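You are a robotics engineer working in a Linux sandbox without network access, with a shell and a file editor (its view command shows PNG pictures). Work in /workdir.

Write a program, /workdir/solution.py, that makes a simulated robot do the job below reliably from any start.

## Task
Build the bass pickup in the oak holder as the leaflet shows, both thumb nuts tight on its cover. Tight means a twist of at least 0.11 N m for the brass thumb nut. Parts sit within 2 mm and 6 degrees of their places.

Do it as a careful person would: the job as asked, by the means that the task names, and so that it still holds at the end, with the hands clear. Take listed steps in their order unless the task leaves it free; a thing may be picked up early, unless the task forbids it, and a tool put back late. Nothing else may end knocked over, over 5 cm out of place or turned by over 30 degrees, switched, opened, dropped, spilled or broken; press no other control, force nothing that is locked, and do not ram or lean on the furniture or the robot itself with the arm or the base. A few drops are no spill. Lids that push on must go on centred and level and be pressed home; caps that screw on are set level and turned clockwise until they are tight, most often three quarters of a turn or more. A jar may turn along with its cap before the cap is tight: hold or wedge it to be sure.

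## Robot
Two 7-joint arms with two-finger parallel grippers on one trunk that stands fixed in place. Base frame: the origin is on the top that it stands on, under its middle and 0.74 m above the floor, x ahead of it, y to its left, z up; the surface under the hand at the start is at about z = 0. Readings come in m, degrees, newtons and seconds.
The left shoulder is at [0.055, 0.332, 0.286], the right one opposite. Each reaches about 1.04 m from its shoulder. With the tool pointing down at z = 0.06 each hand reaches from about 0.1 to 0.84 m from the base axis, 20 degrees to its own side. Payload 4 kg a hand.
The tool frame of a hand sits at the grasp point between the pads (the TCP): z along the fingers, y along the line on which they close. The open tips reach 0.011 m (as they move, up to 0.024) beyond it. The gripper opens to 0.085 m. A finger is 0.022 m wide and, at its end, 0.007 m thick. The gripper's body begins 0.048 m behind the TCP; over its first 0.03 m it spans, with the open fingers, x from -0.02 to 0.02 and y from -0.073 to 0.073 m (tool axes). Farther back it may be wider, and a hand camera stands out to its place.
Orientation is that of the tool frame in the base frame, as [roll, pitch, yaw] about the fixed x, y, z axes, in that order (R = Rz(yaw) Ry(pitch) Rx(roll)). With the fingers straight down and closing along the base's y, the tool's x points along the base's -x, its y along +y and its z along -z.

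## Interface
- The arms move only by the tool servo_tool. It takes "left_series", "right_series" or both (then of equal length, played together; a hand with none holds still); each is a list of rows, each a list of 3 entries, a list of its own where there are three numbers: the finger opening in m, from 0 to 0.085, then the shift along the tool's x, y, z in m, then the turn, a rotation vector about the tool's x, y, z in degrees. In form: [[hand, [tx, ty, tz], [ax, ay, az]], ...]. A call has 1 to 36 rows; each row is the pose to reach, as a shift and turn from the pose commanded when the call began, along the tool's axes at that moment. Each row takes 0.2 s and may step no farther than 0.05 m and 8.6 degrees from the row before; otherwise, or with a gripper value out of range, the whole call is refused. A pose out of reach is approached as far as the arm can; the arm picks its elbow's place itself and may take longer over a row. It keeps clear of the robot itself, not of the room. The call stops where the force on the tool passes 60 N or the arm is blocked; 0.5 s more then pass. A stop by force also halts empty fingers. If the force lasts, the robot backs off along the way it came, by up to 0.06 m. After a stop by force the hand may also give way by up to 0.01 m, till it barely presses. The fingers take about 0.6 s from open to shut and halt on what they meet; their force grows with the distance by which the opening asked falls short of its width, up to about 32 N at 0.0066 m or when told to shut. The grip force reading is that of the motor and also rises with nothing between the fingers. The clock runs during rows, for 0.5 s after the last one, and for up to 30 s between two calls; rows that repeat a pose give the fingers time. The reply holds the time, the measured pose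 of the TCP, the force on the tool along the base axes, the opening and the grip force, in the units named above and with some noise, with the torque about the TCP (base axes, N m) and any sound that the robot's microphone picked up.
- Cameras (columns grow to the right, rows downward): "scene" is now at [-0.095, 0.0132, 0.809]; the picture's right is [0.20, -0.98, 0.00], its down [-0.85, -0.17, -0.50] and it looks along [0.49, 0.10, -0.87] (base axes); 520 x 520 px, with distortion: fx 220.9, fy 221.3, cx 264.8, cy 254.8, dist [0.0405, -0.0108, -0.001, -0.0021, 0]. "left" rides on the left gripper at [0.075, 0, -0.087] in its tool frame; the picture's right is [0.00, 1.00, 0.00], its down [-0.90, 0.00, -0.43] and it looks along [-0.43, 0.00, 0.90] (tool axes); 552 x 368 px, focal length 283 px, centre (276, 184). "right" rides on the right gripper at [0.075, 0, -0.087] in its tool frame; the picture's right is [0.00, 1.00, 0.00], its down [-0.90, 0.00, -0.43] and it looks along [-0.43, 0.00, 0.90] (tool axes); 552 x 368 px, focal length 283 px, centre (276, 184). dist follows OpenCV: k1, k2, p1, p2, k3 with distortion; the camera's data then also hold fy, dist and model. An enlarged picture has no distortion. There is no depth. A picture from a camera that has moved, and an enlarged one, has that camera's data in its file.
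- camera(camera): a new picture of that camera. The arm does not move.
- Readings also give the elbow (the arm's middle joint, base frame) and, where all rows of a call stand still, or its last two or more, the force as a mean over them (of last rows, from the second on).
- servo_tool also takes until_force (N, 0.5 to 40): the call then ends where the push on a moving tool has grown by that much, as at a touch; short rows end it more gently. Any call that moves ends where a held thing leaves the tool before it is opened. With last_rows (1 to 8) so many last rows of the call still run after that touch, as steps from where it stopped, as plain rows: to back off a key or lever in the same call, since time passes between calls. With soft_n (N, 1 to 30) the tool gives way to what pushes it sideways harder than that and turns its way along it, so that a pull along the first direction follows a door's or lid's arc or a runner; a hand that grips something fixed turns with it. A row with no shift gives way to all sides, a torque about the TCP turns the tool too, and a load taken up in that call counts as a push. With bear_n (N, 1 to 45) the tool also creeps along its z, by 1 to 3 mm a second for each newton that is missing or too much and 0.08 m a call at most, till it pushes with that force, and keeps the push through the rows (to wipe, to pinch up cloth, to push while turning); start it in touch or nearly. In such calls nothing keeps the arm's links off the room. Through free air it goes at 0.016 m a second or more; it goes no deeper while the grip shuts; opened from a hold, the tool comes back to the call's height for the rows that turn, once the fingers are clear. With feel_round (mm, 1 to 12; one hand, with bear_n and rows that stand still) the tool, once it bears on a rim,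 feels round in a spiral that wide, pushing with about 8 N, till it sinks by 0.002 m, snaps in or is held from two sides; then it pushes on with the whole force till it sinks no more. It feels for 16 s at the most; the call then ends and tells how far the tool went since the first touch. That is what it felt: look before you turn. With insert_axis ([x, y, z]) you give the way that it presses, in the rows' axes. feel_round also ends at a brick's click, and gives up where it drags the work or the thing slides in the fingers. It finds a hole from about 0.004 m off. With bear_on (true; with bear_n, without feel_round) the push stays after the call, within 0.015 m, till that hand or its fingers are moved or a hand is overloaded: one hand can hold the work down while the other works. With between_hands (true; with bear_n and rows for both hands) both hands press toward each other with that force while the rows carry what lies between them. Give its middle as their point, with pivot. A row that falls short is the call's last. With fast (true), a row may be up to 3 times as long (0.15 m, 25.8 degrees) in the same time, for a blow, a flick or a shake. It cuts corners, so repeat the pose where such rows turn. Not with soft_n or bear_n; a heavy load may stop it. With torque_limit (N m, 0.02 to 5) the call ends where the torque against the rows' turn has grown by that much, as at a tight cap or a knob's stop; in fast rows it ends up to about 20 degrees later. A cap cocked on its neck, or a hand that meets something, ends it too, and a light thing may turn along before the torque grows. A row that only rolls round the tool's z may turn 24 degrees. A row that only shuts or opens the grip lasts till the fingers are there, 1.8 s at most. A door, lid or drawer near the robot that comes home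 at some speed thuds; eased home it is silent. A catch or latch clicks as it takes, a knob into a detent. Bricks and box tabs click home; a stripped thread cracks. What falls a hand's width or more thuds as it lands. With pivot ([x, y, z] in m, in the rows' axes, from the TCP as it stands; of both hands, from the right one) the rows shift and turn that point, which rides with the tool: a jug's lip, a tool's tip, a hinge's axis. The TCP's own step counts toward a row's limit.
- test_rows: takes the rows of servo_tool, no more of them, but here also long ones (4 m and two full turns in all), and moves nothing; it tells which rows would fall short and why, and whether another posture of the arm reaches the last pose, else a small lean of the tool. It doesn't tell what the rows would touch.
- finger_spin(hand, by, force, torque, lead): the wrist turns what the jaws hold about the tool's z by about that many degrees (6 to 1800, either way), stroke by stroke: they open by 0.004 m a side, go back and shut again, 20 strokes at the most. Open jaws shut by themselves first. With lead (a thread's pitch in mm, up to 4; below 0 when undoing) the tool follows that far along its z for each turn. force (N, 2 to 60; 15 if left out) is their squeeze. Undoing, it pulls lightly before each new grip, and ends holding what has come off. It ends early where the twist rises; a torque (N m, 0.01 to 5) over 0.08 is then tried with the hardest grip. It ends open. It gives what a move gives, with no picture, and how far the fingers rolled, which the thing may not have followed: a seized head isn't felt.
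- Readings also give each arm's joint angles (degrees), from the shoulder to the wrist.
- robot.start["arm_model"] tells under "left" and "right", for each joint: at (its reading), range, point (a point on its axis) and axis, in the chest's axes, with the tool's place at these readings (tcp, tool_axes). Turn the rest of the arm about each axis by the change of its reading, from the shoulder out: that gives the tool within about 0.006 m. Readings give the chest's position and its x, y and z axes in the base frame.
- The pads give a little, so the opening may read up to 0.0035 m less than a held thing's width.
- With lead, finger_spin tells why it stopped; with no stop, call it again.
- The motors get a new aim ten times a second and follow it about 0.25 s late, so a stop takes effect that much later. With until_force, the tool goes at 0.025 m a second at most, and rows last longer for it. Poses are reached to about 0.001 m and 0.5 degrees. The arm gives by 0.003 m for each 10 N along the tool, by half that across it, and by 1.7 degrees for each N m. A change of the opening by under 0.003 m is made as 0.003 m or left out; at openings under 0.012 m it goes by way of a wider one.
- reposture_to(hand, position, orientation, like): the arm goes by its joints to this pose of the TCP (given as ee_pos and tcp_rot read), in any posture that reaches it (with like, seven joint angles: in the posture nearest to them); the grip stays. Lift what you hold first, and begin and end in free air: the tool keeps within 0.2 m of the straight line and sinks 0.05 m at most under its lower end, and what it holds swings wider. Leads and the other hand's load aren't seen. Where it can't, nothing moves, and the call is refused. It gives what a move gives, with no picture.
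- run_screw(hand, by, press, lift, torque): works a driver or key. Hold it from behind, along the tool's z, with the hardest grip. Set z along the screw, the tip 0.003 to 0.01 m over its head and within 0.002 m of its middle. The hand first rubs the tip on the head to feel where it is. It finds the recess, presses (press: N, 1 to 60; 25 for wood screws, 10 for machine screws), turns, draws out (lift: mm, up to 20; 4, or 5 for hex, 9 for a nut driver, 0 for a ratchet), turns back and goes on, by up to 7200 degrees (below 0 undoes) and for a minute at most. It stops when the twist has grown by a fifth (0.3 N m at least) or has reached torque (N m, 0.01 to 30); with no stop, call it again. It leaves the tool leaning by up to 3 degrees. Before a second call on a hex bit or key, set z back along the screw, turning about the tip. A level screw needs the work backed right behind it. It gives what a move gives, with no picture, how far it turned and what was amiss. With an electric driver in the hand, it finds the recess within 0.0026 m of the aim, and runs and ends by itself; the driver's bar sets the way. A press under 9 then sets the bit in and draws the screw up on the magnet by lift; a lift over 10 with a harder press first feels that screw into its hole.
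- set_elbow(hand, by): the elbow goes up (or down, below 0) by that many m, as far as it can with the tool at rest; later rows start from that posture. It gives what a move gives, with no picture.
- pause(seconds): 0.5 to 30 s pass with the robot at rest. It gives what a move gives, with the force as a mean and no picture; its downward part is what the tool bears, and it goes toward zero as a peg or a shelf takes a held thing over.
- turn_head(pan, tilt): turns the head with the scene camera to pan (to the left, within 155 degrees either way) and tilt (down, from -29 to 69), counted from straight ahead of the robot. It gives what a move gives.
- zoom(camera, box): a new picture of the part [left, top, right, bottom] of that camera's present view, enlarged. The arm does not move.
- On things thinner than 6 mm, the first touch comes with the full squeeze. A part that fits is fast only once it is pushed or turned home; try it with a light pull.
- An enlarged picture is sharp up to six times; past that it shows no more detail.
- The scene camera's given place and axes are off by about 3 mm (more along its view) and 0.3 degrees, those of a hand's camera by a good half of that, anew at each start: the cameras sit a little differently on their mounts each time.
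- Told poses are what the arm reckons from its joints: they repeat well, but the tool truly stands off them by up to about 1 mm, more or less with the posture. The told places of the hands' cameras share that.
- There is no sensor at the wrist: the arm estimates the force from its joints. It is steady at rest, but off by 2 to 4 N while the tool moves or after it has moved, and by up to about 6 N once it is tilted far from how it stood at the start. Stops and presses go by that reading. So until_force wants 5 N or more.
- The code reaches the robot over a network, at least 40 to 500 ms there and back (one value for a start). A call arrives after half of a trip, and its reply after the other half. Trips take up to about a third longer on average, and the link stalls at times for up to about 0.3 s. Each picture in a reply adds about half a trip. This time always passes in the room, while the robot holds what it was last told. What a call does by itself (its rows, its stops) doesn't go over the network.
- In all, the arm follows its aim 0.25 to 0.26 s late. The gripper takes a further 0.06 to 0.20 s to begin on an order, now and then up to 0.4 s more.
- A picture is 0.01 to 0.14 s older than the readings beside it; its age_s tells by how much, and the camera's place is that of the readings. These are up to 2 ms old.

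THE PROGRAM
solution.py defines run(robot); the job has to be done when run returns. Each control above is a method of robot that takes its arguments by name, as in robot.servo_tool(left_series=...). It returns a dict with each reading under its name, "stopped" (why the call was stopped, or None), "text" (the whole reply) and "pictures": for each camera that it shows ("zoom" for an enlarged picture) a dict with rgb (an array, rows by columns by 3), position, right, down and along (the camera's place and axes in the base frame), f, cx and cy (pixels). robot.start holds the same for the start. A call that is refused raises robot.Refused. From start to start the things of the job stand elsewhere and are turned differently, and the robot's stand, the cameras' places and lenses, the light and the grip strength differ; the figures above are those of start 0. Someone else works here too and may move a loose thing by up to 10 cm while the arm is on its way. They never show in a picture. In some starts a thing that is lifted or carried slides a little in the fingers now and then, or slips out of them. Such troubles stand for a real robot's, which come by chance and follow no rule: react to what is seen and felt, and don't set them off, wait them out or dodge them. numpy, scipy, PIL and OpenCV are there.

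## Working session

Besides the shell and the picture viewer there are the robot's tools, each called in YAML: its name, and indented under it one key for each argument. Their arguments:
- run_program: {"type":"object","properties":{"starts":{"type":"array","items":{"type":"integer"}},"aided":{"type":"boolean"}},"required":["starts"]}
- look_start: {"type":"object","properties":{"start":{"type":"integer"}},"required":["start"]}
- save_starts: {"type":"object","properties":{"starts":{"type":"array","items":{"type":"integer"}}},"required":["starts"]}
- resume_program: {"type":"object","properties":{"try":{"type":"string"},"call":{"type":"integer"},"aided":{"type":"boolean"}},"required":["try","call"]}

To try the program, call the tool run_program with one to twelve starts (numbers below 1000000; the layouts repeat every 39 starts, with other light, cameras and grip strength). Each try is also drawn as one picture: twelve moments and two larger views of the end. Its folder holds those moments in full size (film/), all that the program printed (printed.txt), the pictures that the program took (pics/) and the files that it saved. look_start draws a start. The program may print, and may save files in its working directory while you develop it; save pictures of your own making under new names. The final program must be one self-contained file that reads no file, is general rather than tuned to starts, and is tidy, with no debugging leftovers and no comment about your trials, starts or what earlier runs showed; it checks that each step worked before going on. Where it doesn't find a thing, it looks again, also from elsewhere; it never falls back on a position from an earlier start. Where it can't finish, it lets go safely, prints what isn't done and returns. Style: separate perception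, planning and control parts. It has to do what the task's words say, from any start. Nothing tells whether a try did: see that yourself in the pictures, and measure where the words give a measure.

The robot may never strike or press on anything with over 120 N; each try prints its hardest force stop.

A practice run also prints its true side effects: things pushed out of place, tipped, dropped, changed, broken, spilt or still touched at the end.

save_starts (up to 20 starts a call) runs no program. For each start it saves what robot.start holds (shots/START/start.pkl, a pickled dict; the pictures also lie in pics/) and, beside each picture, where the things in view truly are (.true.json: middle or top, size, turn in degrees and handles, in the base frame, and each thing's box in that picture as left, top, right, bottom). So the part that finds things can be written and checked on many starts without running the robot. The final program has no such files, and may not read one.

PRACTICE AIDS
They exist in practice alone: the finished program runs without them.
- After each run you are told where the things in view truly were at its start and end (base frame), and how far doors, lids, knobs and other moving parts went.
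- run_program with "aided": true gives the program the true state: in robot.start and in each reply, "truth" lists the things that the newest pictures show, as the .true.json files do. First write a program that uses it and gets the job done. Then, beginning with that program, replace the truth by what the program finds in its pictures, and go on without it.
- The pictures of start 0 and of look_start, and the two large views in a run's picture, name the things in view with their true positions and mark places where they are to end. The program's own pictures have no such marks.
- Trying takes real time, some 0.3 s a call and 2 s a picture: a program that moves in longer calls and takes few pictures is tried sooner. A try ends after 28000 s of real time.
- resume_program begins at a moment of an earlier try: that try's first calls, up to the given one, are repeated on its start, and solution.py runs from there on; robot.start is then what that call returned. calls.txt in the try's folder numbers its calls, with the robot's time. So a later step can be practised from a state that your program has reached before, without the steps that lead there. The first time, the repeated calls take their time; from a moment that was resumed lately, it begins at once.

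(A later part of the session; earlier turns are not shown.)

```bash
cd /workdir; wc -l src/*; cat src/10_geometry.py src/20_drawings.py src/30_perception.py
```

```text
  181 src/10_geometry.py
  188 src/20_drawings.py
  181 src/30_perception.py
  316 src/31_finding.py
  271 src/40_kinematics.py
  341 src/41_planner.py
  127 src/50_control.py
  366 src/60_job.py
 1971 total
"""Builds the bass pickup in its oak holder, in the order of the leaflet.

Lengths are millimetres and angles degrees; metres appear only where the robot is spoken to.
Poses are 4 x 4 matrices. The file has these parts:

    geometry and drawings   shapes of the parts, the hand and the bench
    perception              finding things in pictures and measuring their poses
    planning                kinematics, clearance, routes and grasps
    control                 calls to the robot
    the job                 the steps of the leaflet, each with its checks
"""
import contextlib
import itertools
import random
from dataclasses import dataclass, replace
from functools import cached_property

import cv2
import numpy as np
from scipy import ndimage
from scipy.spatial.transform import Rotation

# ======================================================================================
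# Geometry
# ======================================================================================


def shift(x=0.0, y=0.0, z=0.0):
    pose = np.eye(4)
    pose[:3, 3] = x, y, z
    return pose


def turn(x=0.0, y=0.0, z=0.0):
    """The pose that is turned by a rotation vector."""
    pose = np.eye(4)
    pose[:3, :3] = cv2.Rodrigues(np.radians([x, y, z]))[0]
    return pose


def twisted(twist):
    """The pose for three shifts and three turns."""
    return shift(*twist[:3]) @ turn(*twist[3:])


def inverse(pose):
    return np.linalg.inv(pose)


def apply(pose, points):
    return np.asarray(points, float) @ pose[:3, :3].T + pose[:3, 3]


def rotation_vector(pose):
    return Rotation.from_matrix(pose[..., :3, :3]).as_rotvec(degrees=True)


def heading(pose):
    """The direction of the pose's x axis, seen from above."""
    return np.degrees(np.arctan2(pose[1, 0], pose[0, 0]))


def apart(a, b):
    """The level distance between two poses."""
    return np.hypot(*(a[:2, 3] - b[:2, 3]))


def raised(pose, height):
    return shift(z=height) @ pose


def angle_between(a, b):
    return norm(rotation_vector(inverse(a) @ b))


def norm(vectors):
    return np.linalg.norm(vectors, axis=-1)


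def unit(vectors):
    return vectors / np.maximum(norm(vectors), 1e-9)[..., None]


def wrap(angle, period=360.0):
    return (angle + period / 2) % period - period / 2


def middles(count):
    """The middles of so many equal parts of the span from 0 to 1."""
    return (np.arange(count) + 0.5) / max(count, 1)


def grid(xs=(0,), ys=(0,), zs=(0,)):
    return np.stack(np.meshgrid(xs, ys, zs, indexing='ij'), -1).reshape(-1, 3).astype(float)


def about(reach, step):
    """Values from -reach to reach, with zero among them."""
    return step * np.arange(-(reach // step), reach // step + 1)


@dataclass
class Solid:
    """A block whose upright edges are rounded; rounded all the way it is a cylinder."""
    pose: np.ndarray
    half: np.ndarray
    radius: float = 0.0

    def moved(self, pose):
        return Solid(pose @ self.pose, self.half, self.radius)

    def corners(self):
        return apply(self.pose, self.half * list(itertools.product((-1, 1), repeat=3)))

    def bends(self):
        """The centres of the four rounded corners, as complex numbers."""
        x, y = self.half[:2] - self.radius
        return np.array([x + 1j * y, -x + 1j * y, -x - 1j * y, x - 1j * y])

    def placed(self, spots, heights, ways):
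        """Edge samples (n, 2, 3), each a point and a direction, for every spot at every height."""
        edges = np.zeros((len(heights), len(spots), 2, 3))
        edges[:, :, 0, 0], edges[:, :, 0, 1], edges[:, :, 0, 2] = spots.real, spots.imag, np.c_[heights]
        edges[:, :, 1] = ways
        edges = edges.reshape(-1, 2, 3) @ self.pose[:3, :3].T
        edges[:, 0] += self.pose[:3, 3]
        return edges

    def rims(self):
        """Samples of the outlines of the top and of the underside."""
        spots, ways, bends = [], [], self.bends()
        for k, (a, b) in enumerate(zip(bends, np.roll(bends, -1))):
            arc = 1j ** (k + middles(round(np.sqrt(3 * self.radius))))
            side = middles(round(abs(b - a) / 3))
            spots += [a + self.radius * arc, a + (b - a) * side + self.radius * 1j ** (k + 1)]
            ways += [1j * arc, np.full(len(side), 1j ** (k + 2))]
        ways = np.concatenate(ways)
        return self.placed(np.concatenate(spots), self.half[2] * np.array([-1, 1]), np.c_[ways.real, ways.imag, 0 * ways.real])

    def uprights(self, eye):
        """Samples of the upright edges, or of the outlines of the rounded corners as seen from the eye."""
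        spots = self.bends()
        if self.radius:
            toward = complex(*((eye - self.pose[:3, 3]) @ self.pose[:3, :2])) - spots
            outward = np.outer((-1j, 1j), toward / abs(toward))
            spots = (spots + self.radius * outward)[np.angle(outward) // (np.pi / 2) % 4 == np.arange(4)]
        return self.placed(spots, self.half[2] * (2 * middles(int(self.half[2] / 1.2)) - 1), (0, 0, 1))


def block(xs, ys, zs, radius=0.0):
    spans = np.array([xs, ys, zs], float)
    return Solid(shift(*spans.mean(1)), np.ptp(spans, axis=1) / 2, radius)


def slab(length, width, zs, radius=0.0):
    return block((-length / 2, length / 2), (-width / 2, width / 2), zs, radius)


def cylinder(x, y, zs, radius):
    return block((x - radius, x + radius), (y - radius, y + radius), zs, radius)


def distances(points, solids):
    """Signed distances from points (..., 3) to each of the solids, as (..., solids)."""
    poses = np.array([s.pose for s in solids], 'f4')
    radius = np.array([s.radius for s in solids], 'f4')
    half = np.array([s.half for s in solids], 'f4')
    points = np.asarray(points, 'f4')
    x, y, z = (abs(points @ poses[:, :3, i].T - (poses[:, :3, i] * poses[:, :3, 3]).sum(1)) - half[:, i]
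               for i in range(3))

    def corner(a, b):
        return np.sqrt(np.maximum(a, 0) ** 2 + np.maximum(b, 0) ** 2) + np.minimum(np.maximum(a, b), 0)

    return corner(corner(x + radius, y + radius) - radius, z)


def between_poses(a, b, share):
    pose = a @ turn(*rotation_vector(inverse(a) @ b) * share)
    pose[:3, 3] = a[:3, 3] + share * (b[:3, 3] - a[:3, 3])
    return pose
# ======================================================================================
# Drawings: the hand, the parts and the bench
# ======================================================================================

WIDE_OPEN = 85.0
CAMERA_MOUNT = shift(75, 0, -87) @ turn(y=-25.5) @ turn(z=90)


def finger_reach(gap):
    """How far the fingertips stand beyond the tool point."""
    return float(np.interp(gap, [0, 15, 25, 40, 55, 70, 85], [24.1, 24.3, 23.8, 22.6, 19.9, 16.1, 10.8]))


def finger_pads(gap, thickness=7.0):
    tip = finger_reach(gap) - 0.3
    return [block((-10.9, 10.9), (side * gap / 2, side * (gap / 2 + thickness)), (tip - 37.2, tip)) for side in (-1, 1)]


def hand_balls(gap):
    """Balls (x, y, z, radius) that wrap the hand, in the tool frame."""
    tip, pad = finger_reach(gap), gap / 2
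    finger = [(x, pad + y, tip, 0) for x in (-11, 11) for y in (0, 7)]
    finger += [(x, pad + 3.5, tip - 3.5, 3.5) for x in (-7, 0, 7)]
    finger += [(x, pad + 7, tip - back, 7) for x in (-5, 5) for back in (12, 22, 32)]
    finger += [(0, y, z, r) for y, z, r in np.linspace((pad + 14, tip - 44, 15), (max(50, pad + 14), -64, 20), 3)]
    body = [(0, y, -69, 21) for y in (-25, 0, 25)] + [(0, 0, z, 40) for z in (-105, -140, -180)]
    body += [(80, 0, -98, 27), (48, 0, -105, 20), (-35, 0, -99, 24)] + [(57, y, -151, 21) for y in (-29, 0, 29)]
    return np.vstack([finger, np.multiply(finger, [1, -1, 1, 1]), body])


class Shape:
    """A rigid body made of solids and holes; x runs along it and z up from its underside.
    Its crispness tells how well its edges stand out in a picture."""

    def __init__(self, name, solids, holes=(), crispness=1.0):
        self.name, self.solids, self.holes, self.crispness = name, list(solids), list(holes), crispness
        corners = np.vstack([solid.corners() for solid in self.solids])
        self.length, self.width, self.height = np.ptp(corners, axis=0)
        self.round = abs(self.length - self.width) < 0.1
        rims = np.vstack([solid.rims() for solid in self.solids])
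        self.rims = np.vstack([rims[self.creased(rims)]] + [hole.rims() for hole in self.holes])

    def creased(self, edges):
        """Which edges are neither buried nor flush with a face."""
        first = unit(np.cross(edges[:, 1], [0.02, 0.01, 1]))
        angles = np.radians(np.arange(22.5, 360, 45))[:, None, None]
        ring = edges[:, 0] + 0.4 * (np.cos(angles) * first + np.sin(angles) * np.cross(edges[:, 1], first))
        return (distances(ring, self.solids).min(-1) < 0).sum(0) % 4 > 0

    def edges(self, eye):
        """Points and directions (n, 2, 3) of the rims, and of the outlines as seen from the eye."""
        return np.vstack([self.rims] + [solid.uprights(eye) for solid in self.solids])


@dataclass(eq=False)
class Thing:
    shape: Shape
    pose: np.ndarray
    support: float = 1.0  # the share of its edges that was found in the picture

    @property
    def solids(self):
        return [solid.moved(self.pose) for solid in self.shape.solids]

    @property
    def middle(self):
        return apply(self.pose, [0, 0, self.shape.height / 2])

    @property
    def bottom(self):
        return self.corners()[:, 2].min()

    @property
    def lean(self):
        """The angle between its z axis and the vertical."""
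        return np.degrees(np.arccos(min(1, abs(self.pose[2, 2]))))

    @property
    def askew(self):
        """Whether it rests neither on its underside nor, if it is round, on its side."""
        return self.lean > 3 and not (self.shape.round and self.lean > 87)

    def moved(self, pose):
        return Thing(self.shape, pose @ self.pose, self.support)

    def corners(self, margin=0.0):
        """The corners of the box round it, grown by a margin."""
        half = np.array([self.shape.length, self.shape.width, self.shape.height]) / 2
        return Solid(self.pose @ shift(z=half[2]), half + margin).corners()

    def outline(self):
        """Points along its rims."""
        return apply(self.pose, self.shape.rims[:, 0])

    def tipped(self, x=0.0, y=0.0, z=0.0):
        """Its pose after a turn about its middle."""
        return shift(*self.middle) @ turn(x, y, z) @ shift(*-self.middle) @ self.pose


def solids_of(things):
    return [solid for thing in things for solid in thing.solids]


def joined(things, frame):
    """One thing, with the given frame, made of several."""
    moves = [(thing.shape, inverse(frame) @ thing.pose) for thing in things]
    solids = [solid.moved(move) for shape, move in moves for solid in shape.solids]
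    holes = [hole.moved(move) for shape, move in moves for hole in shape.holes]
    return Thing(Shape('assembly', solids, holes, 0.7), frame)


SIDES = (-1, 1)
ROW, PIN, STUD = 12.0, 46.0, 64.0  # places of the coils' rows, their pins and the studs, from the middle
POLE_PLACES = (-36.0, -18.0, 0.0, 18.0, 36.0)

SCREWS = [cylinder(end * 100.5, 0, (3, 5.5), 5) for end in SIDES]
HOLDER = Shape('holder', [slab(178.4, 75, (0, 16)), slab(221, 23, (0, 3))] + SCREWS
               + [block((end * 74.7, end * 89.2), (-37.5, 37.5), (16, 20.8)) for end in SIDES]
               + [block((end * 52.6, end * 74.7), (side * 27, side * 37.5), (16, 20.8))
                  for end in SIDES for side in SIDES], crispness=0.6)
PLATE = Shape('base plate', [slab(147.6, 52, (0, 5)), slab(81, 7, (5, 7.2))]
              + [block((-40.5, 40.5), (side * 20.6, side * 22.7), (5, 7.2)) for side in SIDES]
              + [cylinder(end * PIN, side * ROW, (5, 23.5), 1.75) for end in SIDES for side in SIDES]
              + [cylinder(end * STUD, 0, (5, 37.5), 1.9) for end in SIDES])
MAGNET = Shape('magnet', [slab(86.8, 15, (0, 6.5))], crispness=0.8)
COIL = Shape('coil', [slab(102, 23, (0, 1.5), 6.5), slab(99, 20, (1.5, 12.5), 6), slab(102, 23, (12.5, 14), 6.5)],
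             [cylinder(x, 0, (0, 14), 4.85) for x in POLE_PLACES]
             + [cylinder(end * PIN, 0, (0, 14), 2.1) for end in SIDES])
POLE = Shape('pole', [cylinder(0, 0, (1, 18), 4.7), cylinder(0, 0, (0, 19), 3.9)], crispness=0.6)
COVER = Shape('cover', [slab(107.7, 52.3, (0, 24), 3.2), slab(144.5, 17.8, (0, 24), 8.5)],
              [cylinder(x, side * ROW, (22, 24), 5.35) for x in POLE_PLACES for side in SIDES]
              + [cylinder(end * STUD, 0, (0, 24), 2.25) for end in SIDES])
NUT = Shape('thumb nut', [cylinder(0, 0, (0, 12), 7.75)], [cylinder(0, 0, (0, 12), 2.25)])
KIT = {PLATE: 1, COVER: 1, COIL: 2, MAGNET: 2, NUT: 2, POLE: 10}

POLE_BLOCK = Shape('pole block', [slab(152, 68, (0, 11))],
                   [cylinder(30 * k, side * 17, (0, 11), 5) for k in range(-2, 3) for side in SIDES])
LEAFLET_LEAN = shift(z=5.6) @ turn(x=-59)
LEAFLET = Shape('leaflet', [block((-210, 210), (-300, 0), (-1, 0)).moved(LEAFLET_LEAN)])
LEAFLET_STAND = block((-213, 213), (-304, 8), (-150, 3)).moved(LEAFLET_LEAN)

# The work place round the holder, x away from the robot and y to its left.
FAR = 3000.0
POLE_BLOCK_PLACE = shift(-75, 215) @ turn(z=90)
LEAFLET_PLACE = shift(186, 0) @ turn(z=90)
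WORK_AREA = block((-385, 350), (-385, 362), (-FAR, FAR))
WALLS = [block((-FAR, FAR), (362, FAR), (-FAR, FAR)), block((380, FAR), (-FAR, FAR), (-FAR, FAR))]
NEXT_PLACE = [block((-125, 400), (-FAR, -386), (0, 32)), block((-118, -12), (-FAR, -403), (0, 120)),
              block((-200, 400), (-FAR, -530), (0, 215)), block((160, 400), (-FAR, -420), (0, 295))]

# What stands round the robot, in its base frame.
POST_FOOT = [cylinder(0, 0, (0, 85), 52), block((0, 75), (-28, 28), (85, 108))]
HEAD_POST = POST_FOOT + [block((-220, 22), (-28, 28), (0, 700)), block((-220, 0), (-70, 70), (700, 900))]
ROOM = [block((-FAR, FAR), (-FAR, FAR), (1200, FAR)), block((-FAR, -650), (-FAR, FAR), (-FAR, FAR))]


def layer(top):
    return slab(2 * FAR, 2 * FAR, (-FAR, top))


@dataclass(eq=False)
class Seat:
    """A place in the pickup, given in the frame of the part that forms it."""
    name: str
    shape: Shape
    host: 'Seat'
    place: np.ndarray
    entry: float  # the height above its place at which the part first needs to be in line
    drop: float  # the height from which it may be let go
    slack: float  # how far short of home it may seem to be when it comes to a stop
    pose: np.ndarray = None  # where the part was seen to sit, in the holder's frame


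def leaflet_steps():
    """The seats in the order of the leaflet, after the holder's own. The holder's y points to the robot."""
    holder = Seat('holder', HOLDER, None, np.eye(4), 0, 0, 0, np.eye(4))
    plate = Seat('base plate', PLATE, holder, shift(z=16), 4.8, 0.5, 2.6)
    rows = {'far': -ROW, 'near': ROW}
    magnets = [Seat(f'{row} magnet', MAGNET, plate, shift(0, y, 5), 20, 1.0, 1.8) for row, y in rows.items()]
    coils = {row: Seat(f'{row} coil', COIL, plate, shift(0, y, 11.5), 12.5, 8.0, 3.0) for row, y in rows.items()}
    poles = [Seat(f'{row} pole {k + 1}', POLE, coil, shift(x), 14, 9.0, 1.5)
             for row, coil in coils.items() for k, x in enumerate(POLE_PLACES)]
    cover = Seat('cover', COVER, plate, shift(z=5), 33, 2.0, 2.5)
    nuts = [Seat(f'{end} thumb nut', NUT, plate, shift(x, 0, 29), 9, 4.5, 6.0)
            for end, x in (('right', -STUD), ('left', STUD))]
    return [holder, plate, *magnets, *coils.values(), *poles, cover, *nuts]


# ======================================================================================
# Perception: pictures, and the fitting of drawings to their edges
# ======================================================================================

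SIGHT_STEPS = np.geomspace(0.8, 80, 12)  # distances from an edge at which its line of sight is tested


def camera_pose(picture):
    pose = shift(*np.multiply(picture['position'], 1000))
    pose[:3, :3] = Rotation.from_matrix(np.transpose([picture[axis] for axis in ('right', 'down', 'along')])).as_matrix()
    return pose


def blurred(image, sigma):
    return cv2.GaussianBlur(image.astype('f4'), (0, 0), sigma)


def sample(image, uv):
    """The image at pixel places (rows, columns, 2); zero outside it."""
    return cv2.remap(image, (uv - 0.5).astype('f4'), None, cv2.INTER_LINEAR)


class View:
    """A picture without distortion, its camera, its edges and the mask of what may be used of it."""

    def __init__(self, picture, pose):
        self.pose, self.eye = pose, pose[:3, 3]
        self.focal, self.centre = picture['f'], np.array([picture['cx'], picture['cy']])
        self.rgb = picture['rgb']
        light = blurred((self.rgb.astype('f4') / 255) ** 2.2, 1.0)  # in linear light, blur does not shift an edge
        smooth = np.dstack([light.mean(2), 1.8 * (light[..., 0] - light[..., 2])])
        dx, dy = cv2.Sobel(smooth, -1, 1, 0), cv2.Sobel(smooth, -1, 0, 1)
        # Edges as vectors at twice their angle, so that it does not matter which side is the darker one.
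        self.tensor = blurred(np.dstack([(dx * dx - dy * dy).sum(2), 2 * (dx * dy).sum(2)]), 0.7)
        energy, glow = norm(self.tensor), blurred(smooth[..., 0] + 0.01, 3) ** 1.4
        self.grain = 5 * glow * np.percentile(energy / glow, 40) + 1e-9
        crest = np.maximum(energy - blurred(energy, 3), 0)  # leaves out the soft edges of shadows
        self.field = unit(self.tensor) * (crest / (energy + self.grain))[..., None]
        self.usable = np.pad(np.ones(np.subtract(self.rgb.shape[:2], 6), 'u1'), 3)

    @cached_property
    def tints(self):
        """Brightness, warmth and redness of each pixel, as logarithms of their ratios to the bench's."""
        red, green, blue = cv2.split(np.log(blurred(self.rgb, 1.2) + 10))
        tints = np.dstack([green, red - blue, red - green])
        grey = tints[::3, ::3][(abs(red - blue - 0.07) + (green < np.median(green) - 0.5))[::3, ::3] < 0.2]
        return tints - np.median(grey, 0) if len(grey) else tints

    def project(self, points):
        local = (points - self.eye) @ self.pose[:3, :3]
        return self.centre + self.focal * local[..., :2] / np.maximum(local[..., 2:], 1)

    def rays(self, uv):
        return unit(np.insert((uv - self.centre) / self.focal, 2, 1, axis=-1) @ self.pose[:3, :3].T)

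    def on_level(self, uv, z):
        """Where the rays through these pixels reach a height."""
        rays = self.rays(uv)
        return self.eye + rays * (z - self.eye[2]) / np.minimum(rays[..., 2:], -0.05)

    def scale(self, point):
        """Pixels to the millimetre near a point."""
        return self.focal / max((point - self.eye) @ self.pose[:3, 2], 30)

    def bench_scale(self):
        return self.scale(self.on_level(np.array(self.usable.shape[::-1]) / 2, 10))

    def shows(self, points):
        return sample(self.usable, self.project(points)[None])[0] > 0 if len(points) else np.zeros(0, bool)

    def mask_balls(self, centres, radii):
        rows, columns = self.usable.shape
        rays = self.rays(np.stack(np.meshgrid(np.arange(2, columns, 4), np.arange(2, rows, 4)), -1))
        tangents = ((centres - self.eye) ** 2).sum(1) - radii ** 2
        outside = tangents > 400
        free = (rays @ (centres[outside] - self.eye).T < np.sqrt(tangents[outside])).all(-1)
        self.usable &= cv2.resize(free.astype('u1'), (columns, rows))

    def beside(self, solids):
        """The mask of the pixels that these solids leave free."""
        free = np.ones_like(self.usable)
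        for solid in solids:
            outline = cv2.convexHull(self.project(solid.corners()).clip(-2e4, 2e4).astype('i4'))
            cv2.fillConvexPoly(free, outline, 0)
            cv2.polylines(free, [outline], True, 0, 5)
        return free

    def mask_edges(self, thing, blockers=()):
        """Leaves out the edges that this thing accounts for, but not those of others that lie across it."""
        edges = self.edges(thing.shape, thing.pose, blockers)
        if len(edges):
            reach = 1 + 0.5 * self.scale(thing.middle)
            edges = edges[self.crossings(*self.trace(thing.pose, edges), reach)[1].max(1) > 0.5]
        ends = self.project(apply(thing.pose, edges[:, :1] + np.array([[-1.7], [1.7]]) * edges[:, 1:]))
        cv2.polylines(self.usable, list(ends.astype('i4')), False, 0, int(3 + self.scale(thing.middle)))

    def edges(self, shape, pose, blockers=()):
        """The edge samples of a shape, in its own frame, that are neither hidden nor seen end on."""
        back = inverse(pose)
        eye = apply(back, self.eye)
        edges = shape.edges(eye)
        sight = unit(eye - edges[:, 0])
        path = edges[:, 0] + SIGHT_STEPS[:, None, None] * sight
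        clear = distances(path, shape.solids + [solid.moved(back) for solid in blockers]).min((0, 2)) > -0.15
        return edges[clear & (abs((sight * edges[:, 1]).sum(1)) < 0.95)]

    def trace(self, pose, edges):
        """Pixels of edge samples, their normals in the picture, and these at twice the angle."""
        uv = self.project(apply(pose, edges[:, 0]))
        x, y = unit(self.project(apply(pose, edges[:, 0] + 0.1 * edges[:, 1])) - uv).T
        return uv, np.c_[y, -x], np.c_[y * y - x * x, -2 * x * y]

    def crossings(self, uv, normals, doubled, reach):
        """Offsets and strengths of the picture's edges that run alongside the samples."""
        steps = about(reach + 1.5, 0.75)
        tensor = sample(self.tensor, uv[:, None] + steps[:, None] * normals[:, None])
        along = np.maximum((tensor * doubled[:, None]).sum(-1), 0)
        before, at, after = (np.sqrt(along[:, k:len(steps) - 2 + k]) for k in range(3))
        offsets = steps[1:-1] + 0.375 * (before - after) / np.minimum(before - 2 * at + after, -1e-9)
        peak = (at > before) & (at >= after)
        return np.where(peak, offsets, 0), peak * (along / (norm(tensor) + sample(self.grain, uv[:, None]) + 1e-9))[:, 1:-1]


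def scan(view, shape, poses, shifts, step, blockers=()):
    """Tries each pose at each shift, a step apart, and gives the one that best suits the picture's edges."""
    blur = max(0.7, 0.45 * step * view.scale(poses[0][:3, 3]))
    span = view.project(Thing(shape, poses[0]).middle + shifts)
    margin = 0.7 * (shape.length + shape.height) * view.scale(poses[0][:3, 3]) + 3 * blur
    (left, top), (right, bottom) = np.clip([span.min(0) - margin, span.max(0) + margin], 0, None).astype(int)
    window = np.s_[top:bottom, left:right]
    if not view.usable[window].any():
        return poses[len(poses) // 2]
    field = blurred(view.field[window] * view.usable[window][..., None], blur)
    scores = np.zeros((len(poses), len(shifts)))
    for score, pose in zip(scores, poses):
        edges = view.edges(shape, pose, blockers)
        edges = edges[(middles(min(len(edges), 90)) * len(edges)).astype(int)]
        if len(edges):
            doubled = view.trace(pose, edges)[2]
            places = view.project(apply(pose, edges[:, 0]) + shifts[:, None]) - (left, top)
            weights = (((1 + doubled @ doubled.T) / 2) ** 4).sum(1) ** -0.6  # edges in a rare direction count more
            score[:] = np.einsum('ijk,jk,j->i', sample(field, places), doubled, weights) / weights.sum()
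    which, where = np.unravel_index(scores.argmax(), scores.shape)
    return shift(*shifts[where]) @ poses[which]


def all_round(matches, doubled):
    """The mean match of some edges, marked down if those that run in one direction match badly."""
    angles = np.radians(np.arange(0, 360, 45))
    alike = ((1 + doubled @ [np.cos(angles), np.sin(angles)]) / 2) ** 4
    worst = ((matches @ alike + 0.5 * matches.mean()) / (alike.sum(0) + 0.5)).min()
    return np.sqrt(worst * matches.mean())


def fit(view, shape, pose, spread, reach, blockers=(), least=0.6):
    """The thing moved onto the picture's edges that lie within reach. The spread tells how far it may be
    off, as shifts along and turns about its own axes; its support suffers if under the least share of it shows."""
    scale = view.scale(pose[:3, 3])
    fine, noise = max(0.7, 0.2 * scale), max(1.0, 0.3 * scale)
    prior = np.diag(1 / np.maximum(spread, 1e-3) ** 2)
    twist, unhidden = np.zeros(6), view.edges(shape, pose, blockers)
    for wide in np.geomspace(max(reach * scale, 3 * fine), 3 * fine, 3):
        now = pose @ twisted(twist)
        edges = unhidden[view.shows(apply(now, unhidden[:, 0]))]
        if len(edges) < 12:
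            return Thing(shape, pose, 0.0)
        uv, normals, doubled = view.trace(now, edges)
        offsets, strengths = view.crossings(uv, normals, doubled, wide)
        slopes = np.transpose([((view.project(apply(pose @ twisted(twist + nudge), edges[:, 0])) - uv) * normals).sum(1)
                               for nudge in 0.1 * np.eye(6)]) / 0.1
        step = np.zeros(6)
        for width in np.geomspace(wide / 2, max(wide / 5, fine), 5):
            match = strengths * np.exp(-0.5 * ((offsets - (slopes @ step)[:, None]) / width) ** 2)
            weights = match / (match.sum(1, keepdims=True) + 0.3) / noise ** 2
            step = np.linalg.solve(slopes.T * weights.sum(1) @ slopes + prior,
                                   slopes.T @ (weights * offsets).sum(1) - prior @ twist)
        twist += step
    shown = min(1, len(edges) / (least * len(unhidden)))
    return Thing(shape, pose @ twisted(twist), shown * all_round(match.max(1), doubled) / shape.crispness)
```

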